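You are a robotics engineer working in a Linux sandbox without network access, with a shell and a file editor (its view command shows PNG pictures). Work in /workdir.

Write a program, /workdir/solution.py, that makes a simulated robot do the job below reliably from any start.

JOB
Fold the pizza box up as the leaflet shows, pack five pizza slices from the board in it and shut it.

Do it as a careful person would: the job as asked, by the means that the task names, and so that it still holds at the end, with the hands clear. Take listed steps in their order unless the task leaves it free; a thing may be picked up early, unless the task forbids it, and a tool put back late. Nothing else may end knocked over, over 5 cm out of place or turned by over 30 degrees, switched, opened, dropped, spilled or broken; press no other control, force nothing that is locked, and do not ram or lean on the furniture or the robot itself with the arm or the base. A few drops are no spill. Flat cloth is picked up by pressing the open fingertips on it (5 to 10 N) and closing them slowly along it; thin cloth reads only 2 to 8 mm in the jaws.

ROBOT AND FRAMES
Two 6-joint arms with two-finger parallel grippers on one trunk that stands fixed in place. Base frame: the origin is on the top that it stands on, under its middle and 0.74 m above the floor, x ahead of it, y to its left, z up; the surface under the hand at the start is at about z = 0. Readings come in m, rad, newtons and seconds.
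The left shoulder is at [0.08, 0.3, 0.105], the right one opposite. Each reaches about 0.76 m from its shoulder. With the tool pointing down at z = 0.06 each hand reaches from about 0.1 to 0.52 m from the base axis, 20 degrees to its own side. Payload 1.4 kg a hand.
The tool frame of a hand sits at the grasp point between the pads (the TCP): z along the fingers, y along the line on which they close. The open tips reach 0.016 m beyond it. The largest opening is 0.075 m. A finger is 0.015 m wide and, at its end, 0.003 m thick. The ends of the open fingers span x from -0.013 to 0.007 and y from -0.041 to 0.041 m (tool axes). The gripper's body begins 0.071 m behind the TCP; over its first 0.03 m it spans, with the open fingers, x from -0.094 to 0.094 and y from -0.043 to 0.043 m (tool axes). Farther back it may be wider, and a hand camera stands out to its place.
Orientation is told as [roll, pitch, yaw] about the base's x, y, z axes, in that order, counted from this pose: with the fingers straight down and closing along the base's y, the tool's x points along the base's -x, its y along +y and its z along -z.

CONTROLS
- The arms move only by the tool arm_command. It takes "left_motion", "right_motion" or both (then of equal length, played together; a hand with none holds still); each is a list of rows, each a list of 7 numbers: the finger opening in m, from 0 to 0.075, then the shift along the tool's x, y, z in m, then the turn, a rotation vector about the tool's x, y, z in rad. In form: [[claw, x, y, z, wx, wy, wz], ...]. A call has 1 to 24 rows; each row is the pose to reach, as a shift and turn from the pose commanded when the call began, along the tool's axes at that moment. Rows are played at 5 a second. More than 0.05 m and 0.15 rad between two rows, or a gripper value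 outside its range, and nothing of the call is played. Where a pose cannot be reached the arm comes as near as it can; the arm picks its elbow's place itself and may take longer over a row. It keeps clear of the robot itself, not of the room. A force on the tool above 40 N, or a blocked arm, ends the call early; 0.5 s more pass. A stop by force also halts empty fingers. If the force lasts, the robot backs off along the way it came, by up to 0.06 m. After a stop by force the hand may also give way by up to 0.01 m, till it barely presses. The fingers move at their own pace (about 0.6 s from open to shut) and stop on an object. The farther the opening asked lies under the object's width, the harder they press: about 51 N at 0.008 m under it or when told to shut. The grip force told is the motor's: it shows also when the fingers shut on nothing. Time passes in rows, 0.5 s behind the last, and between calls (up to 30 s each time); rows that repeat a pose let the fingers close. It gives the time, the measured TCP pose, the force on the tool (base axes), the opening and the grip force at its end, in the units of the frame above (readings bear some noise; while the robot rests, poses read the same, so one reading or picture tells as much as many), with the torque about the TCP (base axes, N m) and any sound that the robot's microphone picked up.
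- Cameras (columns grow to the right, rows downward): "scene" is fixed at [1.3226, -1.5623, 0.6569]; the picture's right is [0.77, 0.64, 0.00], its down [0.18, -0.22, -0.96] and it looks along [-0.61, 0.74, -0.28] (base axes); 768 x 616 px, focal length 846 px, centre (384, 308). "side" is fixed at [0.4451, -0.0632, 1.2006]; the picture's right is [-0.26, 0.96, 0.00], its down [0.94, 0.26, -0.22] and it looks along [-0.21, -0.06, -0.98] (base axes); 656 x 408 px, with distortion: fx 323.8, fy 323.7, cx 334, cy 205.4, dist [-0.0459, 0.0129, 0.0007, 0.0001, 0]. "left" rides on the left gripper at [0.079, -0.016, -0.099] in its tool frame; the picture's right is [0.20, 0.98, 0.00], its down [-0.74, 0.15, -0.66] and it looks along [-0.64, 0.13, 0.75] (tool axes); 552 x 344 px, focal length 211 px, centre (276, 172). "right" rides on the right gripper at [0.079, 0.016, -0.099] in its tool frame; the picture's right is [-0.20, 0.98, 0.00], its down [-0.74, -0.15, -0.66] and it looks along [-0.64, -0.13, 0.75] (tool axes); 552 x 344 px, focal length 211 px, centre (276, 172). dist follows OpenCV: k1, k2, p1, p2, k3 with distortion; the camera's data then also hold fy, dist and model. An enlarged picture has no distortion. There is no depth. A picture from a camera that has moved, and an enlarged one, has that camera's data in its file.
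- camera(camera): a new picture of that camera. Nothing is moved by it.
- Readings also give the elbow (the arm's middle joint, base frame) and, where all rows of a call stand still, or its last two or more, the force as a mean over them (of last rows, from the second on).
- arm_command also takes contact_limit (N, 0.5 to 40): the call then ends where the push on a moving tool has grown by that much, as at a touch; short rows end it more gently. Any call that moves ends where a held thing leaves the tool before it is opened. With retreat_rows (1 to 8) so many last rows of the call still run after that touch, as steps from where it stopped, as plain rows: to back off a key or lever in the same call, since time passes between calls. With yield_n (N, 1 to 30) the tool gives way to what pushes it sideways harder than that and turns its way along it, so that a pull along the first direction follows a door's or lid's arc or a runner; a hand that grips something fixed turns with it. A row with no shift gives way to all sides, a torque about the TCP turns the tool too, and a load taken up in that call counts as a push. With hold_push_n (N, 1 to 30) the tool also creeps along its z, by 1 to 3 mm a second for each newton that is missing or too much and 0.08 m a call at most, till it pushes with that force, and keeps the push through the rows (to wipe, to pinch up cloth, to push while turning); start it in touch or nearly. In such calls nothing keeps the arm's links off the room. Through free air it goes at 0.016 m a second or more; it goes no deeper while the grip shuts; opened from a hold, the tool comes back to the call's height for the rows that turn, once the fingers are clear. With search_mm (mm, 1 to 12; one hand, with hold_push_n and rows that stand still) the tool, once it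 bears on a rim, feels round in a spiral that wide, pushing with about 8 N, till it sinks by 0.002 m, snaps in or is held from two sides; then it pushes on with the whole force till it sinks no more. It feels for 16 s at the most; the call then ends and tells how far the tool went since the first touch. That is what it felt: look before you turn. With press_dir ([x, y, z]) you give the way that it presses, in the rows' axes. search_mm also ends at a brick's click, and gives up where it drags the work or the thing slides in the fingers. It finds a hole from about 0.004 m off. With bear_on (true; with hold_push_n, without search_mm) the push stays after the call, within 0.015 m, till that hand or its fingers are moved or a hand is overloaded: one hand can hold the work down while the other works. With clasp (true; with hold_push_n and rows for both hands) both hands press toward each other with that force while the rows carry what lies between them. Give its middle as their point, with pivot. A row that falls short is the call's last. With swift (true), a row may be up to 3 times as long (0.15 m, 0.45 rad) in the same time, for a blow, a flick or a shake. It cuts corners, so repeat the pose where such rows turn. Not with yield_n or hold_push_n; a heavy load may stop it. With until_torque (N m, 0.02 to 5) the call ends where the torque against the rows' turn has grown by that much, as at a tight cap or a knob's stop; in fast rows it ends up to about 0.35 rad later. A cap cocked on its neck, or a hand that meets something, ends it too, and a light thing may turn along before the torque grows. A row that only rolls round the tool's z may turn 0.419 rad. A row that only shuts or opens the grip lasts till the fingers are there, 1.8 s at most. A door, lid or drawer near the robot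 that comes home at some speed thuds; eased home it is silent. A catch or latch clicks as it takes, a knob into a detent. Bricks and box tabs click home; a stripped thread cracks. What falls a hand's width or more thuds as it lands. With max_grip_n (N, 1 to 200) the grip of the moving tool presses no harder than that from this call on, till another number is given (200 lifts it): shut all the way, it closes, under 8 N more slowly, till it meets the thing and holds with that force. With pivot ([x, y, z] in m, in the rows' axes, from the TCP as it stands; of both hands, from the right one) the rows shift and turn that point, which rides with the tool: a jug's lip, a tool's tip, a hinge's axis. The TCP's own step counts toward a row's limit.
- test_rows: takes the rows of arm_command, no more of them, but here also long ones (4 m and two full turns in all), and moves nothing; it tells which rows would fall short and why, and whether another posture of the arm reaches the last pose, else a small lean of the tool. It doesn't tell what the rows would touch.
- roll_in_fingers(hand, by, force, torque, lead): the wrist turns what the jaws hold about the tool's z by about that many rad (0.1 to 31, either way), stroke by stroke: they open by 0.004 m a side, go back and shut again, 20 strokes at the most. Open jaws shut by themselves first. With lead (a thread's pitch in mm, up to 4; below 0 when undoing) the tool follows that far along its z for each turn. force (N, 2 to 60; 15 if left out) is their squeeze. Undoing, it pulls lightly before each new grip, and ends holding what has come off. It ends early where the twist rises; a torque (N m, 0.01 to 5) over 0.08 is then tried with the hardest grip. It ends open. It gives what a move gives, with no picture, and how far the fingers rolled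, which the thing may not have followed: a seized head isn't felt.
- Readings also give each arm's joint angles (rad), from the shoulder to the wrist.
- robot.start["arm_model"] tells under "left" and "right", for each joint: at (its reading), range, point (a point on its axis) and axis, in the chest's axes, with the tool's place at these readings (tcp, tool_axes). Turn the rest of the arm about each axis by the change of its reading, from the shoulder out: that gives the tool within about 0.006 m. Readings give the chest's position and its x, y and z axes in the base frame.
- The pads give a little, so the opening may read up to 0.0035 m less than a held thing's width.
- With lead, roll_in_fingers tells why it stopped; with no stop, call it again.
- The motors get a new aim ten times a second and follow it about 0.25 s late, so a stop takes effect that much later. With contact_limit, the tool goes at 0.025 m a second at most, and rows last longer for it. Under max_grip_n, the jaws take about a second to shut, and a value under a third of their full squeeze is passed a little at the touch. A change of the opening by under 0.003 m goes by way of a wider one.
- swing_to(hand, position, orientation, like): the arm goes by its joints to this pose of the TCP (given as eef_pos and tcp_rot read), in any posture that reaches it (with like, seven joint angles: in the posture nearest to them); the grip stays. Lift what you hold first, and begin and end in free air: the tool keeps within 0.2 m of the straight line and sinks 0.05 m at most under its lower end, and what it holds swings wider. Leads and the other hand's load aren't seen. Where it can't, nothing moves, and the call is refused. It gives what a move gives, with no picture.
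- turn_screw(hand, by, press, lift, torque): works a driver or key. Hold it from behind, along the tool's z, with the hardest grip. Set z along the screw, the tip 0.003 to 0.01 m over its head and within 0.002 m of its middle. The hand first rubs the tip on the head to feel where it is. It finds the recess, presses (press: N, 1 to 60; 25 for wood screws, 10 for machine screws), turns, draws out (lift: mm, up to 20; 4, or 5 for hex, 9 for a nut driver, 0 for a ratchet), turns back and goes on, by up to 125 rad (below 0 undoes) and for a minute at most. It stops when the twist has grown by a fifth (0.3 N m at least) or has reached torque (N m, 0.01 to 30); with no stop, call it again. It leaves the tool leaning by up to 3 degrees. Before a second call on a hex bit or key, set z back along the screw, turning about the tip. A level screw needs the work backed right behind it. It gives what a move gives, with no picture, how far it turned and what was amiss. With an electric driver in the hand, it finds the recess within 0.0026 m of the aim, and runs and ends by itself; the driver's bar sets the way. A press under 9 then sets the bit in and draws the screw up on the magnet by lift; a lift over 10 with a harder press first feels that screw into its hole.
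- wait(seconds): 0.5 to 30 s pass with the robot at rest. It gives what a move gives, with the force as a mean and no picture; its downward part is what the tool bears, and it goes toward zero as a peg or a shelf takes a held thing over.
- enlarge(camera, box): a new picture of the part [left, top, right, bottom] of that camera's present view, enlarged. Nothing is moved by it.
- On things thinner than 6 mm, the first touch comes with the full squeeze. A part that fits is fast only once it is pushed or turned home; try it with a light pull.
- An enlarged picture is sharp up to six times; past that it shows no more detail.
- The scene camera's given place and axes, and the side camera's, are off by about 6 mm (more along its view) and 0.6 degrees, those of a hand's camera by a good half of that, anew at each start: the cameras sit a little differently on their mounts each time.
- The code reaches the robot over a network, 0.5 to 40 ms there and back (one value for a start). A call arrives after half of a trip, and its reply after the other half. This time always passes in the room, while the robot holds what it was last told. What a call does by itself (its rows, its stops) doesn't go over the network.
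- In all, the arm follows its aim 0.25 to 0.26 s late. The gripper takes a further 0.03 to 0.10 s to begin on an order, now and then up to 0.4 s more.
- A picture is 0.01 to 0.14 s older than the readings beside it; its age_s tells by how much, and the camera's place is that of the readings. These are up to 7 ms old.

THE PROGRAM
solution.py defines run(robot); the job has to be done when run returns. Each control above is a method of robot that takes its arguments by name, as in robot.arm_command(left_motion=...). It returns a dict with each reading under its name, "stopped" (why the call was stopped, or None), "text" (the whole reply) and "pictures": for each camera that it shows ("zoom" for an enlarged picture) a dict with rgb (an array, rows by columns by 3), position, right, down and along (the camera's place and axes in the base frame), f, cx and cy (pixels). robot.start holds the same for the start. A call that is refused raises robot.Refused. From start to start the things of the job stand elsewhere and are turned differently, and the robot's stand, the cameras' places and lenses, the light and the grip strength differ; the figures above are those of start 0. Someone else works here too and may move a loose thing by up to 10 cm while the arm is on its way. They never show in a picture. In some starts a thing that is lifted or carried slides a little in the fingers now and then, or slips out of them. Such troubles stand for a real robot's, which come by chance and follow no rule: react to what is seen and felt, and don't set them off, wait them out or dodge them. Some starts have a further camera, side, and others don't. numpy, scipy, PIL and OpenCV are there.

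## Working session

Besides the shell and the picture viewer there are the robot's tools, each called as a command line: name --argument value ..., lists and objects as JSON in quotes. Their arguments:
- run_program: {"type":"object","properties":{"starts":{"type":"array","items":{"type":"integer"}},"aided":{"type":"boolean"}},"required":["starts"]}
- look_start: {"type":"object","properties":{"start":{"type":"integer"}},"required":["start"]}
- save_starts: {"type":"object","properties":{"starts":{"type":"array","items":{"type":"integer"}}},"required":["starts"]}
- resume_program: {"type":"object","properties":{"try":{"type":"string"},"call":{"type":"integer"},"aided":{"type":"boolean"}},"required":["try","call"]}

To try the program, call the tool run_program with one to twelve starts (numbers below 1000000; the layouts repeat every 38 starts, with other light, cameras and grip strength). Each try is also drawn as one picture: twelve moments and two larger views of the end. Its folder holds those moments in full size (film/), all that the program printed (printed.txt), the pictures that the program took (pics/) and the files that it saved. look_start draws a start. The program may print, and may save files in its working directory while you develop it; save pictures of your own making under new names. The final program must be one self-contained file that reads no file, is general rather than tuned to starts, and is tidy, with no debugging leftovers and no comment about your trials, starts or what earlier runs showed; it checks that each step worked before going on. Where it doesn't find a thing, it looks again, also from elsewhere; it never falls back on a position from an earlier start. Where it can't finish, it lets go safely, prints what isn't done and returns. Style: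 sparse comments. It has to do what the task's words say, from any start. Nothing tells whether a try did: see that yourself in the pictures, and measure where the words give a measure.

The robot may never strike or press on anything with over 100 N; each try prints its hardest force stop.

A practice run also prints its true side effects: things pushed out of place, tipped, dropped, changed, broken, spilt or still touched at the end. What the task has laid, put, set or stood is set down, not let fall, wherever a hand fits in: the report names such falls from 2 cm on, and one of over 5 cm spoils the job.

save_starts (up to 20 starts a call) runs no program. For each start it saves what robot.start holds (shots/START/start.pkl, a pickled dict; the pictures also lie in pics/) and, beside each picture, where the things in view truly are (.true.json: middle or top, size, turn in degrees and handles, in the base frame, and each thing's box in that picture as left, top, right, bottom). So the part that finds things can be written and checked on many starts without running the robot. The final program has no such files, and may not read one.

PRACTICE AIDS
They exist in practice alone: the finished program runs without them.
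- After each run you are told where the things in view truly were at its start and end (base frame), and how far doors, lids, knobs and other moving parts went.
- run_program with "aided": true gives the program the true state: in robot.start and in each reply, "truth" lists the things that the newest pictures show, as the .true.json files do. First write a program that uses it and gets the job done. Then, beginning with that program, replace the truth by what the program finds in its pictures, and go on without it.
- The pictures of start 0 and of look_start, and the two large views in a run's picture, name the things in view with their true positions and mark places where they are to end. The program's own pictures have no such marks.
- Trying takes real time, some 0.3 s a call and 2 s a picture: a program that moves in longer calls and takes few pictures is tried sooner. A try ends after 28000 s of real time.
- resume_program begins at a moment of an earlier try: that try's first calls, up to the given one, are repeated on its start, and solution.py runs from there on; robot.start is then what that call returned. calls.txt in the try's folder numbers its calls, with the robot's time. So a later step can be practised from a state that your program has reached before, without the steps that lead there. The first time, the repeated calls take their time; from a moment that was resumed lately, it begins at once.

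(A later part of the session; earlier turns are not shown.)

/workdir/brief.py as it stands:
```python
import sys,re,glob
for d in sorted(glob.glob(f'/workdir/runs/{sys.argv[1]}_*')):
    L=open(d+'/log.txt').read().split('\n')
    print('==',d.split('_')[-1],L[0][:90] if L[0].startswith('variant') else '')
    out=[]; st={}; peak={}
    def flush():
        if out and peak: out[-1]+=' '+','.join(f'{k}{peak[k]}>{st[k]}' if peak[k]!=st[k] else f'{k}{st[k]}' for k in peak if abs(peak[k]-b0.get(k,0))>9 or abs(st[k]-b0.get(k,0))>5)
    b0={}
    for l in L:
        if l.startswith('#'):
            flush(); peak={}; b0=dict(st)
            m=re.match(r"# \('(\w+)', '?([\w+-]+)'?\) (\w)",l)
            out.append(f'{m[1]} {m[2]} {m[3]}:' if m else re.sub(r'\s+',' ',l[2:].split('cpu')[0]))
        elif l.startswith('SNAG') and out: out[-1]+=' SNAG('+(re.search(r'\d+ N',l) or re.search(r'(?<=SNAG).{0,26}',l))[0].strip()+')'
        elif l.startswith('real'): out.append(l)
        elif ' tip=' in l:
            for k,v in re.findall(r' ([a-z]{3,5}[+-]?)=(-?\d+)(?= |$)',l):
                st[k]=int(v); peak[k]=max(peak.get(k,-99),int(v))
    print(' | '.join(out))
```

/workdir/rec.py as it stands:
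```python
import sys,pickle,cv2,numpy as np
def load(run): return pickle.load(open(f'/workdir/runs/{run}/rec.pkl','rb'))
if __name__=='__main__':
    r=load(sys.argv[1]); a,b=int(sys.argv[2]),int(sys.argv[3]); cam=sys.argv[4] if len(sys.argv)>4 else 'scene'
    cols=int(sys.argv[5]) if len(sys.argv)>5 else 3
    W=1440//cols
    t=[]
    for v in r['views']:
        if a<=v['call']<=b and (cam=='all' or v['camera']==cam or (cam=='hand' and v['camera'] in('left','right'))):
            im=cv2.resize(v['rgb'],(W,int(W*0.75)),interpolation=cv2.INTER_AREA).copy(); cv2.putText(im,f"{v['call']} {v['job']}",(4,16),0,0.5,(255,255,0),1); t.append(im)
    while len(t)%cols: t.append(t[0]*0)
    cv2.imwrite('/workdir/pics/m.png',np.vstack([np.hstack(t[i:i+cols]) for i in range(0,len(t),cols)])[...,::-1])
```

```bash
cd /workdir; cat src/world.py src/kin.py
```

```text
def nudge(x):
    return pose(x[:3], turn(x[3:6], 1.0))


def read_pose(reply, hand):
    return pose(reply[hand + '_eef_pos'], Rotation.from_euler('xyz', reply[hand + '_tcp_rot']).as_matrix() @ DOWN)


def read_joints(reply, hand):
    return np.array(reply[hand + '_joint angles'])[[0, 1, 3, 4, 5, 6]]


def weight_torques(chain, q):
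    F = chain.frames(q)
    p = [apply(T, a) for T, a in zip(F, chain.point)]
    tool = F[-1] @ chain.home
    loads = [(1, 1.3, (p[1] + p[2]) / 2), (2, 0.9, (p[2] + p[3]) / 2), (3, 0.45, p[4]),
             (4, 0.4, apply(tool, (-0.044, 0, -0.16))), (5, 0.6, apply(tool, (-0.035, 0, -0.085)))]
    tau = np.zeros(6)
    for j in range(1, 6):
        arm = sum(m * (c - p[j]) for link, m, c in loads if link >= j)
        a = F[j][:3, :3] @ chain.axis[j]
        tau[j] = 9.81 * (arm[0] * a[1] - arm[1] * a[0])
    return tau


class View:
    """One picture, with the robot's readings at that time."""

    def __init__(self, camera, picture, reply):
        self.camera, self.reply = camera, reply
        self.rgb = picture['rgb']
        self.f, self.centre = picture['f'], vec(picture['cx'], picture['cy']) - 0.5
        if 'dist' in picture:
            K = np.array([[self.f, 0, self.centre[0]], [0, picture.get('fy', self.f), self.centre[1]], [0, 0, 1]])
            K2 = K.copy()
            K2[1, 1] = self.f
            self.rgb = cv2.undistort(self.rgb, K, np.array(picture['dist'], float), None, K2)
        u, _, vt = np.linalg.svd(np.column_stack([picture['right'], picture['down'], picture['along']]))
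        self.told = pose(picture['position'], u @ vt)
        self.log = np.log(self.rgb.astype(np.float32) + 12)
        self.gray = self.log.mean(2)
        self.size = vec(*self.gray.shape[::-1])
        self.slip = np.zeros(6)
        self.hidden = None

    def project(self, eye, points):
        q = (points - eye[:3, 3]) @ eye[:3, :3]
        return q[..., :2] / np.maximum(q[..., 2:], 1e-3) * self.f + self.centre, q[..., 2]

    def within(self, uv, margin=0):
        return ((uv > margin) & (uv < self.size - 1 - margin)).all(-1)

    def sample(self, image, uv, outside=np.nan):
        uv = np.clip(uv, -1e4, 1e4).astype(np.float32)
        return cv2.remap(image, uv[..., 0], uv[..., 1], cv2.INTER_LINEAR, borderValue=(outside,) * 4)


class World:
    """A running estimate of the box's place and folds, and of the errors of the arms and cameras."""

    ARM = [0.005] * 3 + [0.015] * 3 + [0.015] * 3 + [0.05] * 3 + [0.002, 0.003, 0.006, 0.004] + [0.004] * 2
    LENS = [0.003] * 3 + [0.005] * 3
    FIXED = [0.01] * 3 + [0.012] * 3
    SLIP = vec(0.0005, 0.0005, 0.0005, 0.002, 0.002, 0.002)

    def __init__(self, start):
        self.chain = {h: Chain(start, h) for h in HANDS}
        parts = {'box': [0.0] * 6, 'folds': [0.0] * len(FOLDS), 'scene': self.FIXED, 'side': self.FIXED}
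        for h in HANDS:
            parts[h + ' arm'], parts[h] = self.ARM, self.LENS
        ends = np.cumsum([len(p) for p in parts.values()])
        self.part = {k: np.arange(e - len(p), e) for (k, p), e in zip(parts.items(), ends)}
        self.x = np.zeros(ends[-1])
        self.P = np.diag(np.concatenate(list(parts.values())) ** 2)

    def box(self, x=None):
        b = (self.x if x is None else x)[self.part['box']]
        return flat_pose(b[0], b[1], b[2]) @ nudge([0, 0, b[3], b[4], b[5], 0])

    def folds(self, x=None):
        return dict(zip(FOLDS, (self.x if x is None else x)[self.part['folds']]))

    def fold(self, name):
        return self.x[self.index(name)]

    def index(self, name):
        return self.part['folds'][FOLDS.index(name)]

    def assume(self, i, value, spread):
        self.x[i] = value
        self.P[i, :] = self.P[:, i] = 0
        self.P[i, i] = np.square(spread)

    def put_box(self, T, shift=0.01, twist=0.03):
        self.assume(self.part['box'], [T[0, 3], T[1, 3], yaw_of(T), 0, 0, 0], [shift, shift, twist, 0, 0, 0])

    def loosen(self, shift, twist):
        i = self.part['box'][:3]
        self.P[i, i] += np.square([shift, shift, twist])

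    def joint_error(self, hand, tau, x):
        e = x[self.part[hand + ' arm']]
        d = e[6:12].copy()
        d[1:5] += e[12:16] * (tau[1:5] - (6, 3.5, 0, 0))
        d[3:5] += e[16:18] * np.tanh(tau[3:5] / 0.05)
        return d

    def tool(self, hand, reply, x=None, tau=None):
        """Where the tool truly is at these readings."""
        x = self.x if x is None else x
        chain, q = self.chain[hand], read_joints(reply, hand)
        tau = weight_torques(chain, q) if tau is None else tau
        true = nudge(x[self.part[hand + ' arm']]) @ chain.forward(q + self.joint_error(hand, tau, x))
        return true @ inv(chain.forward(q)) @ read_pose(reply, hand)

    def felt(self, hand, reply, spot, height, spread):
        """Takes in that this spot of the tool bears on something of known height."""
        z = apply(self.tool(hand, reply), spot)[2]
        J = np.zeros(len(self.x))
        for i in self.part[hand + ' arm']:
            x = self.x.copy()
            x[i] += 1e-5
            J[i] = (apply(self.tool(hand, reply, x), spot)[2] - z) / 1e-5
        gain = self.P @ J / (J @ self.P @ J + spread ** 2)
        self.x = self.x + gain * (height - z)
        self.P = self.P - np.outer(gain, J @ self.P)

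    def motor_joints(self, hand, Ts):
        """The joint readings at which the tool truly is at these poses."""
        chain = self.chain[hand]
        q = chain.joints(inv(nudge(self.x[self.part[hand + ' arm']])) @ np.asarray(Ts))[0]
        return np.array([a - self.joint_error(hand, weight_torques(chain, a), self.x) for a in q])

    def reach(self, hand, Ts):
        """The posture at each of these true poses, and the room that the arm has there."""
        error = self.joint_error(hand, vec(0, 6, 3.5, 0, 0, 0), self.x)
        q, room = self.chain[hand].joints(Ts, error)
        return q + error, room

    def eye(self, view, x=None, slip=None):
        x = self.x if x is None else x
        slip = view.slip if slip is None else slip
        error = nudge(x[self.part[view.camera]])
        if view.camera not in HANDS:
            return view.told @ error @ nudge(slip * 0.2)
        mount = inv(read_pose(view.reply, view.camera)) @ view.told
        return self.tool(view.camera, view.reply, x) @ nudge(slip) @ mount @ error

    def robot_mask(self, view):
        eye = self.eye(view)
        hulls = [capsule_hull(*c) for c in POST]
        for h in HANDS:
            tool = self.tool(h, view.reply)
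            pieces = finger_pieces(view.reply[h + '_width']) + [RAIL]
            capsules = arm_capsules(self.chain[h], read_joints(view.reply, h))
            if h == view.camera:
                capsules = capsules[:3]
            else:
                pieces += [MOTOR, MOUNT]
            hulls += [apply(tool, p) for p in pieces] + [capsule_hull(*c) for c in capsules]
        mask = np.zeros(view.gray.shape, np.uint8)
        for points in hulls:
            depth = (points - eye[:3, 3]) @ eye[:3, 2] - 0.02
            front, behind = np.nonzero(depth > 0)[0], np.nonzero(depth <= 0)[0]
            if not len(front):
                continue
            cuts = [points[i] + (points[j] - points[i]) * depth[i] / (depth[i] - depth[j]) for i in front for j in behind]
            uv = view.project(eye, np.array(list(points[front]) + cuts))[0]
            cv2.fillConvexPoly(mask, cv2.convexHull(np.clip(uv, -2e4, 2e4).astype(np.int32)), 1)
        return cv2.dilate(mask, np.ones((7, 7), np.uint8)).astype(np.float32)

    def frames(self, x=None):
        box = self.box(x)
        return np.array([box @ T for T in panel_frames(self.folds(x)).values()])

    def marks(self, view, x=None):
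        """The edge points that this view should show."""
        x = self.x if x is None else x
        eye, frames = self.eye(view, x), self.frames(x)
        local = np.einsum('pji,pj->pi', frames[:, :3, :3], eye[:3, 3] - frames[:, :3, 3])
        seen_from = local[MARK_PANEL]
        upper = seen_from[:, 2] > THICK / 2
        place = np.column_stack([MARK_XY, np.where(upper, THICK, 0.0)])
        ray = seen_from - place
        length = np.linalg.norm(ray, axis=1)
        R = frames[MARK_PANEL, :3, :3]
        points = np.einsum('nij,nj->ni', R, place) + frames[MARK_PANEL, :3, 3]
        angle = np.abs(x[self.part['folds']])[MARK_FOLD]
        crease = MARK_FOLD >= 0
        ridge = crease & (angle < 0.2)
        keep = ~crease | (ridge & upper & (MARK_PANEL == MARK_FOLD + 1)) | (crease & ~upper & (angle > 0.9))
        keep &= np.abs(ray[:, 2]) > 0.1 * length
        uv, depth = view.project(eye, points)
        keep &= (depth > 0.03) & view.within(uv, -20)
        index = np.nonzero(keep)[0]
        clear = np.ones(len(index), bool)
        for i, name in enumerate(NAMES):
            p = (points[index] - frames[i, :3, 3]) @ frames[i, :3, :3]
            a, b = p[:, 2] - THICK / 2, local[i, 2] - THICK / 2
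            through = np.nonzero((a * b < 0) & (MARK_PANEL[index] != i))[0]
            s = (a[through] / (a[through] - b))[:, None]
            clear[through[inside(PANELS[name]['outline'], p[through, :2] * (1 - s) + local[i, :2] * s)]] = False
        index = index[clear]
        out = np.einsum('nij,nj->ni', R[index, :, :2], MARK_NORMAL[index])
        along = view.project(eye, points[index] + 0.001 * np.cross(R[index, :, 2], out))[0] - uv[index]
        across = view.project(eye, points[index] + 0.001 * out)[0] - uv[index]
        scale = np.linalg.norm(along, axis=1) + 1e-9
        normal = along[:, ::-1] * (1, -1) / scale[:, None]
        width = (across * normal).sum(1)
        band = (ray[index, :2] * MARK_NORMAL[index]).sum(1) / length[index] * THICK * view.f / depth[index]
        return dict(index=index, place=place[index], uv=uv[index], normal=normal * np.sign(width)[:, None], width=np.abs(width),
                    weight=np.minimum(1, scale), ridge=ridge[index], cut=~crease[index], band=band)

    def evidence(self, view, m, reach):
        """How much each place across each mark looks like that edge, in half pixels; and where it can't be seen."""
        if view.hidden is None:
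            view.hidden = self.robot_mask(view)
        pad = 24
        steps = np.arange(-2 * reach - pad, 2 * reach + pad + 1) / 2
        line = m['uv'][:, None] + m['normal'][:, None] * steps[:, None]
        along = m['normal'][:, None, ::-1] * (1, -1)
        profile = np.mean([view.sample(view.gray, line + k * along) for k in (-2, 0, 2)], 0)
        blind = ndimage.maximum_filter1d(np.isnan(profile) | (view.sample(view.hidden, line, 1) > 0), 7)
        profile = np.nan_to_num(profile, nan=4.0)
        slope = 2 * ndimage.gaussian_filter1d(profile, 1.5, order=1)
        rising = np.where(m['cut'] & (m['band'] > 1), 0.0, np.where(m['cut'], 0.6, 0.8))[:, None]
        strength = np.maximum(np.tanh(-slope / 0.09), rising * np.tanh(slope / 0.09)) ** 2
        peak = np.abs(slope)
        for sigma, rows in ((2.5, m['width'] < 0.9), (4.5, (m['width'] >= 0.9) & (m['width'] < 1.6)), (7.0, m['width'] >= 1.6)):
            rows = rows & m['ridge']
            dip = ndimage.gaussian_filter1d(profile[rows] - profile[rows].mean(1, keepdims=True), sigma, order=2) * sigma ** 2
            even = np.abs(ndimage.gaussian_filter1d(profile[rows], sigma, order=1) * sigma) < 0.04
            strength[rows] = 0.5 * np.tanh(np.maximum(dip, 0) / 0.02) ** 2 * (dip < 0.07) * even
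            peak[rows] = dip
        strength *= (peak >= np.roll(peak, 1, 1)) & (peak > np.roll(peak, -1, 1)) & ~blind
        return strength[:, pad:-pad], blind[:, pad:-pad]

    def slopes(self, view, m):
        """How far each mark moves across its edge per unit of each unknown, and of the view's own slip."""
        def pixels(frames, eye):
            T = frames[MARK_PANEL[m['index']]]
            points = np.einsum('nij,nj->ni', T[:, :3, :3], m['place']) + T[:, :3, 3]
            return (view.project(eye, points)[0] * m['normal']).sum(1)

        frames, eye = self.frames(), self.eye(view)
        now = pixels(frames, eye)
        J = np.zeros((len(now), len(self.x) + 6))
        shape = np.r_[self.part['box'], self.part['folds']]
        for i in np.r_[shape, self.part[view.camera], self.part.get(view.camera + ' arm', [])].astype(int):
            if self.P[i, i] > 0:
                x = self.x.copy()
                x[i] += 1e-5
                J[:, i] = ((pixels(self.frames(x), eye) if i in shape else pixels(frames, self.eye(view, x))) - now) / 1e-5
        for i, d in enumerate(np.eye(6)):
            J[:, len(self.x) + i] = (pixels(frames, self.eye(view, slip=view.slip + 1e-5 * d)) - now) / 1e-5
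        return J

    def fit(self, views):
        """Moves the estimate to where the pictures show the card's edges. Gives the share of them found."""
        n, x0 = len(self.x), self.x.copy()
        value, basis = np.linalg.eigh(self.P)
        root = linalg.block_diag((basis * np.sqrt(np.maximum(value, 0)))[:, value > 1e-14], *[np.diag(self.SLIP)] * len(views))
        z = np.zeros(root.shape[1])
        rng = np.random.default_rng(0)
        for stage, most in enumerate((70, 12, 5)):
            sets = [(k, v, m) for k, v in enumerate(views) for m in [self.marks(v)] if len(m['index']) > 5]
            if not sets:
                self.x = x0
                return 0.0
            rows = []
            for k, v, m in sets:
                J = self.slopes(v, m)
                rows.append(J[:, :n] @ root[:n] + J[:, n:] @ root[n + 6 * k:n + 6 * k + 6])
            A = np.vstack(rows)
            spread = np.percentile(np.linalg.norm(A, axis=1), 90)
            reach = int(np.clip(3 * spread, 5, most))
            strength, blind = (np.vstack(a) for a in zip(*[self.evidence(v, m, reach) for _, v, m in sets]))
            weight = np.concatenate([m['weight'] for _, _, m in sets])
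            u, s, vt = np.linalg.svd(A, full_matrices=False)
            vt = vt[s > 0.05]
            tries = 1 if stage == 2 else int(np.clip(2 * reach, 8, 120))
            start = rng.normal(size=(tries, len(vt))) * min(0.9, reach / spread / 3)
            start[0] = 0
            step, H, found, at = self.climb(A @ vt.T, strength, weight, reach, vt @ z, start)
            z = z + vt.T @ step
            self.x = x0 + root[:n] @ z
            for k, v in enumerate(views):
                v.slip = root[n + 6 * k:n + 6 * k + 6] @ z
        weight = weight * ~blind[np.arange(len(at)), at] * np.concatenate([m['cut'] for _, _, m in sets])
        share = (weight * found).sum() / (weight.sum() + 5)
        if share < 0.3:
            self.x = x0
            for v in views:
                v.slip = np.zeros(6)
        else:
            gain = root[:n] @ vt.T
            self.P = self.P - gain @ (np.eye(len(H)) - np.linalg.inv(H)) @ gain.T
        return share

    @staticmethod
    def climb(A, strength, weight, reach, z, steps):
        places = np.arange(-2 * reach, 2 * reach + 1) / 2
        rows = np.arange(len(A))
        for blur in np.geomspace(max(1.2, reach / 5), 0.9 if reach < 8 else 1.5, 4):
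            kernel = np.exp(-0.5 * (np.arange(-int(6 * blur), int(6 * blur) + 1) / 2 / blur) ** 2)
            mass = ndimage.correlate1d(strength, kernel, mode='constant')
            moment = ndimage.correlate1d(strength * places, kernel, mode='constant')
            for _ in range(4):
                at = np.clip(np.round(2 * (steps @ A.T + reach)).astype(int), 0, len(places) - 1)
                a = mass[rows, at]
                pull = weight * a / (a + 0.15) * 0.25 / blur ** 2
                H = (A.T * pull[:, None].astype(np.float32)) @ A + np.eye(A.shape[1])
                steps = np.linalg.solve(H, ((pull * moment[rows, at] / (a + 1e-9)) @ A - z)[..., None])[..., 0]
            score = 0.5 * (weight * np.minimum(a, 1)).sum(1) - 0.5 * ((z + steps) ** 2).sum(1)
            order = np.argsort(-score)[:max(3, len(steps) // 2)]
            steps = steps[order]
        best = order[0]
        return steps[0], H[best], np.minimum(a[best], 1), at[best]


# The gripper as boxes in the tool's axes: fingers, rail, motor and camera.
GRIPPER = np.array([((-50, -45, -54), (7, 45, 16)), ((-94, -47, -75), (7, 47, -54)), ((-94, -33, -200), (-12, 33, -75)),
                    ((-12, -28, -122), (98, 28, -88))]) / 1000


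class Chain:
    """Closed-form kinematics of one arm, measured off the robot's own arm model."""

    def __init__(self, start, hand):
        m = start['arm_model'][hand]
        chest = vec(*start['chest position'])
        use = [0, 1, 3, 4, 5, 6]
        self.at = np.array(m['at'])[use]
        self.range = np.array(m['range'])[use]
        self.point = np.array(m['point'])[use] + chest
        self.axis = np.array([unit(vec(*a)) for a in np.array(m['axis'])[use]])
        u, _, vt = np.linalg.svd(np.array(m['tool_axes']).T)
        self.home = pose(chest + m['tcp'], u @ vt)
        self.twist = np.zeros((6, 4, 4))
        self.twist[:, :3, :3] = np.cross(np.eye(3), self.axis[:, None])
        self.twist[:, :3, 3] = np.cross(self.point, self.axis)
        self.base = self.point[0, :2]
        self.sign = np.sign([self.axis[0, 2], 1, 1, 1, 1, 1])
        out = np.cross(self.axis[1], Z)
        self.yaw0 = math.atan2(out[1], out[0]) - self.sign[0] * self.at[0]
        n = np.cross(self.axis[4], self.axis[5])
        s = np.linalg.solve(np.column_stack([self.axis[4], -self.axis[5], n]), self.point[5] - self.point[4])
        wrist = self.point[4] + s[0] * self.axis[4]
        self.wrist = apply(inv(self.home), wrist)
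        plane = [complex(p[2], (p[:2] - self.base) @ out[:2]) for p in (*self.point[1:4], wrist)]
        self.shoulder = plane[0]
        self.links = np.diff(plane)
        self.rest = turn(Z, -self.yaw0 - self.sign[0] * self.at[0])
        self.tilt_axis = self.rest @ self.axis[4]
        self.roll_axis = self.rest @ self.axis[5]

    def frames(self, q):
        """How each link has moved from the model's posture; for one posture or a stack of them."""
        d = (np.asarray(q) - self.at)[..., None, None]
        T = np.eye(4) + np.sin(d) * self.twist + (1 - np.cos(d)) * (self.twist @ self.twist)
        return list(itertools.accumulate(np.moveaxis(T, -3, 0), np.matmul))

    def forward(self, q):
        return self.frames(q)[-1] @ self.home

    def jacobian(self, q):
        F = self.frames(q)
        axis = np.array([T[:3, :3] @ a for T, a in zip(F, self.axis)])
        point = np.array([apply(T, p) for T, p in zip(F, self.point)])
        return np.hstack([np.cross(axis, (F[-1] @ self.home)[:3, 3] - point), axis]).T

    def joints(self, Ts, error=0.0):
        """Joint readings for a stack of tool poses, and how far each pose is from the arm's limits (rad)."""
        Ts = np.asarray(Ts)
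        R = Ts[:, :3, :3]
        w = Ts[:, :3, 3] + R @ self.wrist
        d = w[:, :2] - self.base
        yaw = np.arctan2(d[:, 1], d[:, 0])
        out = np.column_stack([np.cos(yaw), np.sin(yaw), 0 * yaw])
        side = np.cross(Z, out)
        z = R[:, :, 2]
        lean = np.arcsin(np.clip((z * side).sum(1), -1, 1))
        pitch = np.arctan2((z * out).sum(1), z[:, 2]) % (2 * math.pi)
        z0 = self.rest @ self.home[:3, 2]
        swing = pitch - math.atan2(z0[0], z0[2]) % (2 * math.pi)
        a, b, c = self.links
        reach = w[:, 2] + 1j * np.hypot(*d.T) - c * np.exp(1j * swing) - self.shoulder
        cos = (np.abs(reach) ** 2 - abs(a) ** 2 - abs(b) ** 2) / (2 * abs(a) * abs(b))
        bend = np.arccos(np.clip(cos, -1, 1))
        d3 = bend - np.angle(b / a)
        d2 = np.angle(reach / (a + b * np.exp(1j * d3)))
        q = np.empty((len(Ts), 6))
        q[:, 0] = self.sign[0] * wrap(yaw - self.yaw0)
        q[:, 1] = self.at[1] + d2
        q[:, 2] = self.at[2] + d3
        q[:, 3] = self.at[3] + wrap(swing - d2 - d3)
        q[:, 4] = self.at[4] + np.sign(self.tilt_axis[0]) * (lean - math.asin(z0[1]))
        x = np.cross(side, z)
        x /= np.maximum(np.linalg.norm(x, axis=1, keepdims=True), 1e-9)
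        roll = np.arctan2((np.cross(x, R[:, :, 0]) * z).sum(1), (x * R[:, :, 0]).sum(1))
        x0, h0 = unit(np.cross(Y, z0)), self.rest @ self.home[:3, 0]
        roll -= math.atan2(np.cross(x0, h0) @ z0, x0 @ h0)
        q[:, 5] = self.at[5] + np.sign(self.roll_axis @ z0) * wrap(roll)
        q -= error
        room = np.minimum(q - self.range[:, 0], self.range[:, 1] - q).min(1)
        room = np.minimum(room, np.where(cos < 1, bend - 0.25, -0.25 - (cos - 1)))
        close = np.nonzero((np.hypot(*d.T) < 0.27) & (room > 0))[0]
        for share, radius in ((0, 0.062), (0.25, 0.041), (0.5, 0.041)):
            spot = self.shoulder + share * a * np.exp(1j * d2[close, None])
            spot = np.r_[self.base, 0] + spot.imag * out[close] + spot.real * Z - Ts[close, :3, 3]
            spot = np.einsum('nji,nj->ni', R[close], spot)[:, None]
            apart = np.linalg.norm(np.maximum(np.maximum(GRIPPER[:, 0] - spot, spot - GRIPPER[:, 1]), 0), axis=2).min(1)
            room[close] = np.minimum(room[close], 10 * (apart - radius))
        return q, room
```

```bash
cd /workdir; ls runs | tail -30; python3 brief.py 032; grep -n -A14 "'lock'" runs/032_start153/log.txt | cut -c1-220 | head -60
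```

```text
013_start1
014_start1
015_start1
016_start1
017_start1
018_start1
019_start1
020_start1
021_start1
022_start1
023_start0
023_start1
023_start2
023_start3
024_start1
025_start1
026_start1
027_start1
028_start1
029_start1
030_start1
031_start1
031_start115
031_start39
031_start77
032_start1
032_start115
032_start153
032_start39
032_start77
== start1 variant 1 {'push': 0, 'slow': 8, 'grip': 12, 'flap': (55, 30, 1)} /workdir/runs/032_start1
pry side+ r: side+15 | pry side+ r: side+64>36 | overfold side+ r: side+134>75 | pry side- r:  | pry side- r: side-27 | overfold side- r: SNAG(47 N) side-37 | overfold side- r: side-134>75 | turn heel+ l: side+85>75,heel+144>76 | turn ear+ l: ear+144>76,side+85>76 | turn ear- r: SNAG(out of reach) SNAG(2 out of reach) | turn ear- r: SNAG(it found no way there; no) | turn ear- r: SNAG(it found no way there; no) | real 393 sim 228 cpu 32
== start115 variant 2 {'push': 6, 'slow': 8, 'grip': 18, 'flap': (76, 56, 4)} /workdir/runs/032_start1
pry side+ r: side+27 | overfold side+ r: SNAG(44 N) side+43 | overfold side+ r: side+134>75 | pry side- r: side-23 | overfold side- r: SNAG(48 N)  | overfold side- r: SNAG(50 N)  | overfold side- r: side-134>75 | turn ear+ l: ear+144>76 | turn heel+ l: heel+144>76,side+85>75 | turn ear- r: side-89,ear-124>65 | drag right [ 283.3 -176.7 96. ]  | turn heel- r: side-85>75,heel-144>76 | pry inner r: rim16 | pry inner r: inner10>2,rim59>28 | overfold inner r: SNAG(no place for the box) | real 625 sim 349 cpu 59
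== start153 variant 3 {'push': 8, 'slow': 0, 'grip': 16, 'flap': (66, 45, 1)} /workdir/runs/032_start1
pry side+ r: side+21 | pry side+ r: side+85>41 | overfold side+ r: side+136>76 | pry side- r: side-18 | pry side- r: side-68>29 | overfold side- r: SNAG(42 N) side-44 | overfold side- r: side-134>75 | turn ear+ l: ear+144>76 | turn heel+ l: side+86>76,heel+144>76 | turn ear- r: side-89,ear-125>65 | drag right [ 269.8 -159.1 95.2]  | turn heel- r: side-84>75,heel-142>76 | pry inner r: rim16 | pry inner r: inner10>1,rim55>28 | overfold inner r: SNAG(42 N) inner38,rim39>28,side-89 | drag right [ 254. -132.3 101.9]  | lift front l: side-75>70,front48>21 | lock front l: back8,ear-107>96,front83>75,inner88,rim20>5 | lock front l: back0,ear-102>81,front92>61,inner95>68,rim43>33,ear+104>81,side+85>78 | pry flap r: front54,flap19 | pry flap r: flap86>41 | overfold flap r: flap135>71,front52>49 | pry wing- r:  | pry wing- r: SNAG(40 N)  | pry wing- r: inner52,rim24,wing-22 | pry wing- r: wing-91>45 | overfold wing- r: wing-145>83,ear-86,side-89 | drag right [ 204.2 -158.7 -157.8]  ear-69,side-59 | drag right [ 178. -154. -154.]  front44 | drag right [ 201.3 -169.2 -152.4]  ear-82,side-86 | drag right [ 202.6 -151. -153.2]  ear-65,heel-70,side-60 | drag right [ 175. -151. -152.]  SNAG(stopped in row 9 (right h) | real 1071 sim 618 cpu 91
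== start39 variant 4 {'push': 10, 'slow': 8, 'grip': 14, 'flap': (55, 30, 1)} /workdir/runs/032_start
pry side+ r: side+20 | pry side+ r: side+70>36 | overfold side+ r: side+135>75 | pry side- r: side-47>17 | pry side- r: side-67>30 | overfold side- r: SNAG(48 N) side-41 | overfold side- r: side-134>75 | turn heel+ l: heel+144>76 | turn ear+ l: ear+144>76 | turn ear- r: side-89,ear-124>65 | drag right [ 249.3 -152.2 103.1]  | turn heel- r: side-85>75,heel-140>75 | pry inner r: rim10 | pry inner r: inner10>0,rim48>21 | pry inner r: rim64>32 | overfold inner r: SNAG(44 N) inner34,side-82 | drag right [ 271. -142.8 98.4]  | lift front l: side-75>70,front44>19 | lock front l: back9,ear+109>93,ear-112>98,front85>74,inner92,rim25>4 | lock front l: SNAG(no place for the box) SNAG(no place for the box) | real 787 sim 439 cpu 65
== start77 variant 0 {'push': 6, 'slow': 8, 'grip': 12, 'flap': (66, 45, 1)} /workdir/runs/032_start7
pry side+ r:  | pry side+ r: side+60>31 | overfold side+ r: SNAG(45 N) side+47 | overfold side+ r: side+134>75 | pry side- r:  | pry side- r: side-52>22 | overfold side- r: SNAG(48 N) side-32 | overfold side- r: SNAG(45 N) side-38 | overfold side- r: side-134>75 | turn ear+ l: ear+144>76 | turn heel+ l: heel+144>76,side+85>75 | turn ear- r: ear-124>65,side-89 | drag right [ 262.2 -152. 97.2]  | turn heel- r: side-85>76,heel-143>76 | pry inner r: rim11 | pry inner r: rim50>26 | overfold inner r: SNAG(no place for the box) | real 674 sim 383 cpu 62
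114:# ('lock', 'front') left cost 0.0 call 204 t=370 cpu 1.2
115-  hold r tip=-47,8,2 w=0 e=0,0,0 F=-2,-4,17 g=40 
116-  l tip=98,-31,24 w=75 e=0,0,-0 F=0,1,1 g=0 
117-  l tip=50,-35,64 w=75 e=1,-0,-1 F=-4,7,-5 g=0 box=254,-135,8 -258 t4 back=4 ear-=85 front=77 side+=72 side-=66
118-  l tip=67,-38,51 w=53 e=3,-1,-1 F=1,4,0 g=29 box=256,-138,3 -259 t1 back=1 ear-=77 front=63 inner=66 rim=20 side-=68
119-  l tip=62,-36,37 w=51 e=-1,-0,-2 F=-0,13,28 g=46 box=256,-138,2 -259 t0 ear-=92 front=74 inner=80 rim=7
120-  l tip=61,-35,32 w=51 e=-4,-1,-2 F=0,10,33 g=45 box=256,-138,1 -259 t0 ear-=100 front=79
121-  l tip=60,-34,32 w=51 e=-5,-1,-2 F=2,2,26 g=44 ear-=107 front=83 inner=83 side-=72
122-  l tip=61,-37,62 w=50 e=-3,-1,-1 F=-1,3,-9 g=52 box=257,-135,13 -258 t8 back=8 ear-=96 front=75 inner=88 rim=5 side+=74
123-   fit 0.15 err [-1.   3.4] 0.7
124:# ('lock', 'front') left cost 0.0 call 227 t=404 cpu 0.6
125-  l tip=86,9,53 w=75 e=4,2,-1 F=-0,9,9 g=0 box=256,-134,2 -258 t0 back=0 ear-=66 front=29 inner=65 rim=40
126-  l tip=30,3,83 w=75 e=-5,-0,-1 F=-4,5,4 g=0 box=256,-135,2 -258 t0 ear+=102 ear-=101 front=88 inner=53 rim=30 side+=77
127-  l tip=32,-0,81 w=49 e=-7,-2,-0 F=0,-1,4 g=0 ear+=89 ear-=88 front=82 inner=58 rim=28
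128-  l tip=23,4,54 w=42 e=-11,-0,-0 F=-0,5,25 g=0 box=256,-135,1 -258 t0 ear+=104 ear-=102 front=92 inner=69 rim=25 side+=81
129-  l tip=34,4,40 w=15 e=-11,0,0 F=0,7,30 g=0 inner=76 side+=83
130-  l tip=48,2,24 w=0 e=-7,-0,0 F=-0,-2,8 g=43 box=256,-135,2 -258 t0 ear+=89 ear-=89 front=88 inner=95 rim=43 side+=85
131-  l tip=63,-2,62 w=30 e=-2,-0,0 F=-0,1,0 g=0 box=256,-129,2 -257 t0 ear+=81 ear-=81 front=61 inner=68 rim=33 side+=78
132-   fit 0.56 err [-0.2  4.1] 0.5
133-# ('pry', 'flap') right cost 0.0 call 245 t=419 cpu 0.2
134-  r tip=-294,-2,-0 w=75 e=0,0,0 F=2,2,14 g=0 ear+=78 ear-=77 front=54 inner=66 side+=76 side-=75
135-  r tip=-288,-3,0 w=57 e=0,-1,0 F=0,-3,7 g=7 
136-  r tip=-268,-4,14 w=34 e=3,0,1 F=0,-1,14 g=0 box=253,-122,2 -257 t0 flap=19
137-  r tip=-307,-2,64 w=75 e=-1,-1,-1 F=-4,3,0 g=0 
138-   fit 0.68 err [2.1 3.4] 0.8
```

View /workdir/pics/m.png

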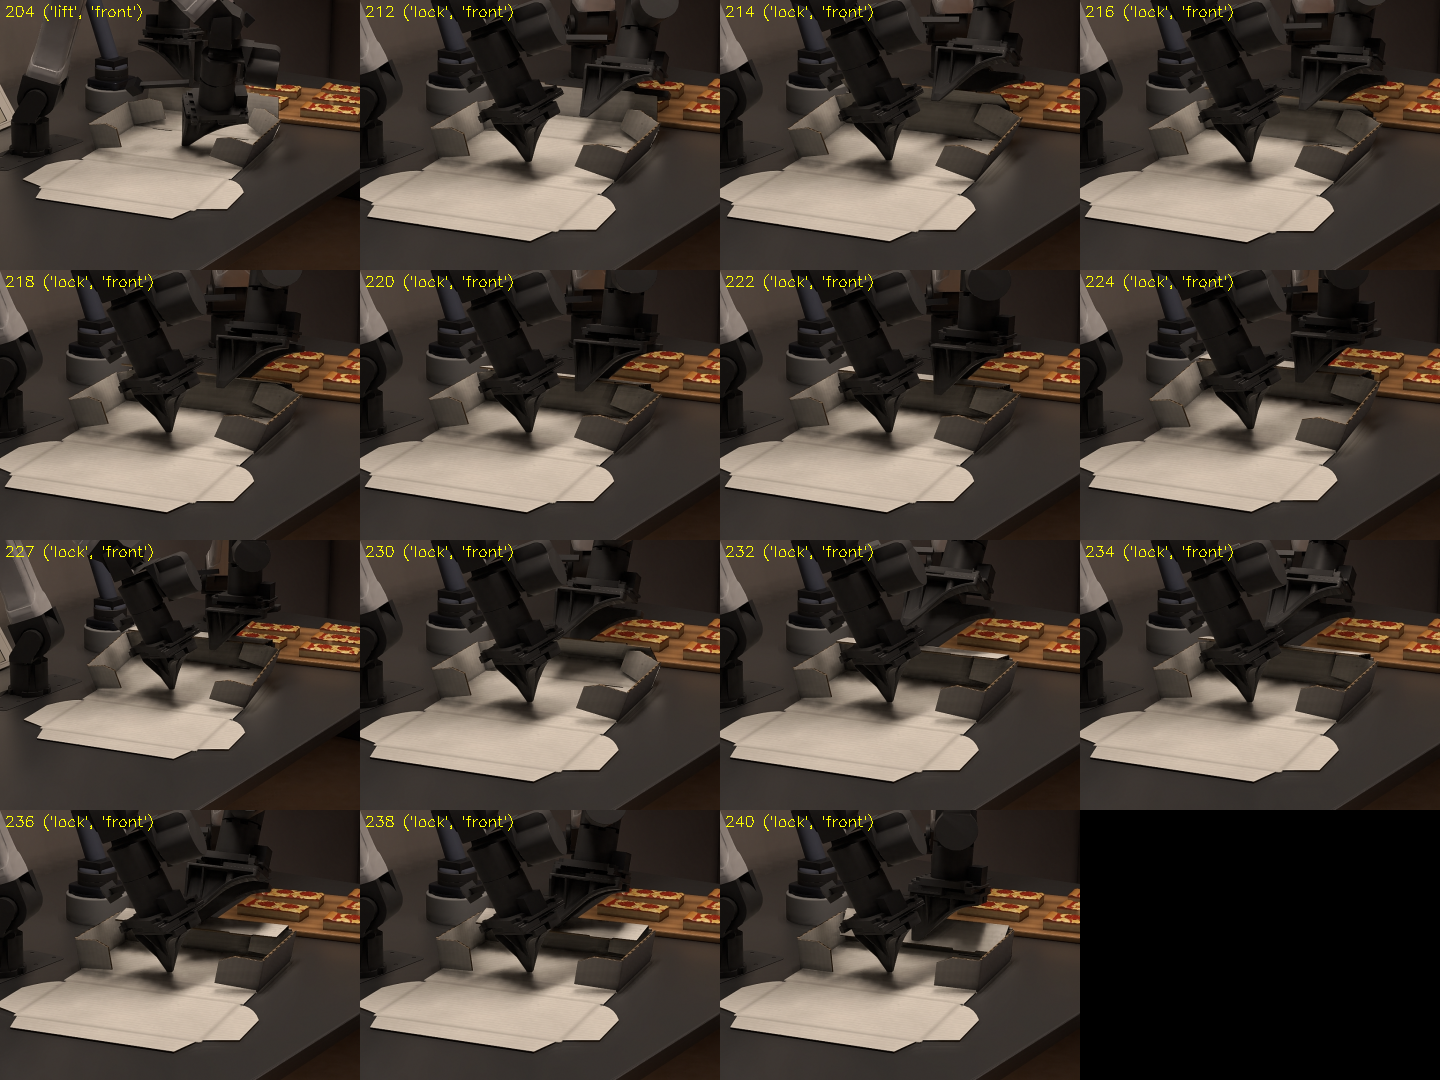

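```bash
cd /workdir; cat base.py; grep -n -B12 -A12 "SNAG out of reach" runs/032_start1/log.txt | cut -c1-330 | head -50; tail -22 runs/032_start153/log.txt | cut -c1-260
```

```text
import pickle, sys, json, glob, time, os
for f in 'geom kin card body world space rig ops site plan jobs'.split() + os.environ.get('MORE', '').split():
    exec(compile(open(f'/workdir/src/{f}.py').read(), f, 'exec'))
np.set_printoptions(suppress=True, precision=1, linewidth=200)
def shot(n): return pickle.load(open(f'/workdir/shots/{n}/start.pkl', 'rb'))
def things(n):
    T = {}; sl = {}
    for f in glob.glob(f'/workdir/shots/{n}/pics/*.true.json'):
        for t in json.load(open(f))['things']:
            T[t['name']] = t
            if t['name'] == 'pizza slice': sl[tuple(t['centre'])] = t
    return T, list(sl.values())
def sheet(tiles, cols, name):
    while len(tiles) % cols: tiles.append(tiles[0] * 0)
    cv2.imwrite(name, np.vstack([np.hstack(tiles[i:i + cols]) for i in range(0, len(tiles), cols)])[..., ::-1])
58-  l tip=-49,110,31 w=2 e=0,1,-1 F=1,-2,1 g=34 heel+=144
59-  l tip=-77,91,66 w=41 e=-1,-0,0 F=-0,-1,-2 g=0 heel+=76 side+=75
60-   fit 0.82 err [0.6 4. ] 1.0
61-# ('turn', 'ear+') left cost 0.2 call 106 t=185 cpu 2.7
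62-  hold r tip=-178,61,1 w=0 e=-0,0,-0 F=-0,-0,16 g=38 
63-  l tip=111,136,30 w=44 e=1,-0,-0 F=-0,-0,1 g=0 
64-  l tip=114,130,30 w=10 e=0,-1,-0 F=-4,3,-0 g=0 ear+=6
65-  l tip=45,108,31 w=2 e=0,0,1 F=1,-2,4 g=34 ear+=144 side+=85
66-  l tip=80,91,68 w=40 e=-1,-1,-1 F=-4,4,-2 g=0 ear+=76 side+=76
67-   fit 0.73 err [2.9 5.3] 1.3
68-# ('turn', 'ear-') right cost 0.8 call 121 t=216 cpu 2.3
69-   TEXT right hand out of reach, approached as far as the arm can: row 2 (row 2: the arm would meet the other arm; short by 0.009 m and 0.0 rad)
70:SNAG out of reach
71-   TEXT left hand out of reach, approached as far as the arm can: row 4 (row 4: the arm would meet the other arm; short by 0.007 m and 0.017 rad)
72-SNAG2 out of reach
73-   fit 0.59 err [2.4 3.1] 1.2
74-# ('turn', 'ear-') right cost 0.8 call 128 t=225 cpu 1.4
75-SNAG it found no way there; nothing moved
76-   fit 0.59 err [2.5 3. ] 1.2
77-# ('turn', 'ear-') right cost 0.8 call 132 t=228 cpu 1.9
78-SNAG it found no way there; nothing moved
79-real 393 sim 228 cpu 32
   fit 0.64 err [2.2 2.3] 1.2
  hold r tip=2,-124,32 w=2 e=0,1,0 F=2,-0,6 g=33 box=239,-141,2 -258 t0 ear-=86 side-=89
# drag right [ 204.2 -158.7 -157.8] cpu 4.7
   fit 0.1 err [3. 4.] 0.0
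  hold r tip=-2,-129,32 w=0 e=1,0,-0 F=-1,-1,-0 g=42 box=200,-75,2 -183 t0 ear-=69 front=53 inner=50 rim=22 side-=59
# drag right [ 178. -154. -154.] cpu 4.4
   fit 0.63 err [1.3 2.8] 0.6
  hold r tip=1,-130,31 w=0 e=1,0,-0 F=0,-0,0 g=19 box=201,-74,2 -184 t0 ear-=65 front=44 inner=46 rim=18 side+=74
# drag right [ 201.3 -169.2 -152.4] cpu 4.2
   fit 0.6 err [1.6 3. ] 0.8
  hold r tip=1,-129,26 w=4 e=0,0,-0 F=2,3,2 g=10 box=203,-73,2 -185 t0 ear-=82 side-=86
# drag right [ 202.6 -151.  -153.2] cpu 4.4
   fit 0.13 err [3. 4.] 0.0
  hold r tip=0,-129,30 w=0 e=1,0,-0 F=-1,-0,1 g=18 box=201,-71,2 -181 t0 ear-=65 heel-=70 rim=20 side-=60
# drag right [ 175. -151. -152.] cpu 4.5
   fit 0.59 err [0.7 2.1] 0.8
  hold r tip=3,-129,28 w=6 e=0,0,-0 F=1,0,1 g=3 box=195,-72,2 -183 t0 ear-=76 front=41 side+=71 side-=80
   stopped: stopped in row 9 (right hand): the arm was blocked; the commanded pose is now the measured one
   TEXT stops so far: 4, the hardest at 42 N
   TEXT stopped in row 9 (right hand): the arm was blocked; the commanded pose is now the measured one
SNAG stopped in row 9 (right hand): the arm was blocked; the commanded pose is now the measured one
real 1071 sim 618 cpu 91
```

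```bash
cd /workdir; cat fake.py; cat t_stop.py; cat t_tab.py
```

```text
"""Kinematic stand-in for the robot, to test the planning."""
import pickle, sys, json, glob, time
for f in 'geom kin card body world space rig ops site plan jobs dev'.split():
    exec(open(f'/workdir/src/{f}.py').read())
LOG = sys.stdout
TABLES = {}
def things(n):
    T = {}; sl = {}
    for f in glob.glob(f'/workdir/shots/{n}/pics/*.true.json'):
        for t in json.load(open(f))['things']:
            T[t['name']] = t
            if t['name'] == 'pizza slice': sl[tuple(t['centre'])] = t
    return T, list(sl.values())
class Fake:
    class Refused(Exception): pass
    def __init__(self, n):
        self.start = pickle.load(open(f'/workdir/shots/{n}/start.pkl', 'rb'))
        self.chain = {h: Chain(self.start, h) for h in HANDS}
        self.T = {h: read_pose(self.start, h) for h in HANDS}
        self.w = {h: 0.075 for h in HANDS}
        self.t = 0
    def reply(self):
        r = dict(stopped=None, text='', time=self.t)
        for h in HANDS:
            r[h + '_eef_pos'] = self.T[h][:3, 3]; r[h + '_tcp_rot'] = Rotation.from_matrix(self.T[h][:3, :3] @ DOWN).as_euler('xyz')
            r[h + '_joint angles'] = np.insert(self.chain[h].joints([self.T[h]])[0][0], 2, 0)
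            r[h + '_width'] = self.w[h]; r[h + '_force'] = np.zeros(3); r[h + '_gripper_force'] = 0
        return r
    def arm_command(self, **a):
        for h in HANDS:
            if h + '_motion' in a:
                row = a[h + '_motion'][-1]
                self.T[h] = self.T[h] @ pose(row[1:4], turn(row[4:], 1.0)); self.w[h] = row[0]
                self.t += 0.5 + 0.2 * len(a[h + '_motion'])
        return self.reply()
    def swing_to(self, hand, position, orientation, like):
        self.T[hand] = pose(position, Rotation.from_euler('xyz', orientation).as_matrix() @ DOWN)
        return self.reply()
def feel(self, hand, step, spot, height, stay=0):
    self.move(hand, step); return 0.0
Rig.feel = feel
Hands.play = _play
def go(n, table=None):
    T, sl = things(n)
    g = Hands(Fake(n)); w = g.world
    TRUTH.update(box=T['pizza box'], board=T['board'], slices=sl)
    g.site = true_site()
    if table: g.site.table, g.site.half = table
    w.put_box(true_box())
    a = dict.fromkeys(FOLDS, 0.0)
    for _ in range(60):
        jobs = coming_jobs(a)
        if not jobs: break
        t = time.process_time()
        ready = ready_jobs(jobs)
        choice = g.choose(ready)
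        if choice:
            job, h = choice[:2]
            g.perform(*choice)
            k = jobs.index(job)
            a.update(job.after)
            for name, v in a.items(): w.assume(w.index(name), rad(v), 0)
            print(f'{job.name} {h} cost {choice[2].cost:.1f} t={g.now["time"]:.0f} cpu {time.process_time() - t:.1f}')
        else:
            h = g.relocate(jobs, ready)
            print(f'# drag {h}', w.x[:3] * [1e3, 1e3, 57.3], f'cpu {time.process_time() - t:.1f}')
if __name__ == '__main__':
    go(int(sys.argv[1]))
exec(open('base.py').read())
import rec
for run in ('031_start1','031_start39','031_start115'):
    r=rec.load(run); w=World(r['start'])
    R=r['record']
    for i,c in enumerate(R):
        a=c['args']; rep=c['reply']
        if a.get('max_grip_n') in (8,10,12,14):
            h='left' if 'left_motion' in a else 'right'
            T0=read_pose(R[i-1]['reply'],h); T=read_pose(rep,h)
            fo={t['name'].replace('pizza box ',''):t.get('now') for t in rep.get('truth',[])}
            f0={t['name'].replace('pizza box ',''):t.get('now') for t in R[i-1]['reply'].get('truth',[])}
            ch=[(k,round(f0[k]),round(v)) for k,v in fo.items() if v is not None and k in f0 and f0[k] is not None and abs(v-f0[k])>3]
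            print(run[4:],i,'grip',a['max_grip_n'],'STOP' if rep['stopped'] else '    ','w',round(R[i-1]['reply'][h+'_width']*1e3),round(rep[h+'_width']*1e3),'g',round(rep[h+'_gripper_force']),'rot',np.degrees(rotvec(T[:3,:3]@T0[:3,:3].T)).round(),'F',np.round(rep[h+'_force']),'q',np.round(read_joints(rep,h),1),ch[:2])
exec(open('base.py').read())
res=0.008
xs=np.arange(1.0,-0.6,-res); ys=np.arange(0.95,-1.15,-res)
P=np.stack([*np.meshgrid(xs,ys,indexing='ij'),np.zeros((len(xs),len(ys)))],-1)
tiles=[]
for n in range(20):
    s=shot(n); w=World(s)
    v=View('scene',s['pictures']['scene'],s)
    uv,d=v.project(w.eye(v),P)
    rgb=cv2.GaussianBlur(v.rgb.astype(np.float32),(0,0),1.5)
    top=v.sample(rgb,uv); top[d<0.1]=np.nan
    hid=v.sample(w.robot_mask(v),uv,1)>0
    warm=np.log((top[...,0]+3)/(top[...,2]+3))
    im=cv2.applyColorMap(np.clip((np.nan_to_num(warm)+0.2)*250,0,255).astype(np.uint8),cv2.COLORMAP_TURBO)[...,::-1].copy()
    im[hid|np.isnan(warm)]=0
    cv2.putText(im,str(n),(5,20),0,0.7,(255,255,255),2)
    tiles.append(im)
sheet(tiles,5,'pics/m.png')
```

```bash
cd /workdir; python3 - <<'E'
import rec
r=rec.load('032_start153')
print([(v['call'],v['camera'],v['job'][0]) for v in r['views'] if v['call']>290])
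E
python3 rec.py 032_start153 325 420 scene 2; ls runs/032_start153 runs/032_start153/film
```

```text
[(291, 'right', 'pry'), (292, 'scene', 'pry'), (301, 'right', 'pry'), (302, 'scene', 'pry'), (310, 'right', 'pry'), (311, 'scene', 'pry'), (319, 'right', 'overfold'), (320, 'scene', 'overfold'), (329, 'right', 'overfold'), (330, 'scene', 'overfold'), (336, 'right', 'overfold'), (337, 'scene', 'overfold'), (343, 'right', 'overfold'), (344, 'scene', 'overfold'), (351, 'right', 'overfold'), (352, 'scene', 'overfold'), (358, 'right', 'overfold'), (359, 'scene', 'overfold')]
runs/032_start153:
calls.txt
film
film.png
log.txt
pics
printed.txt
rec.pkl
solution.py

runs/032_start153/film:
00_0s.png
01_31s.png
02_57s.png
03_89s.png
04_112s.png
05_148s.png
06_195s.png
07_250s.png
08_316s.png
09_415s.png
10_514s.png
11_618s.png
```

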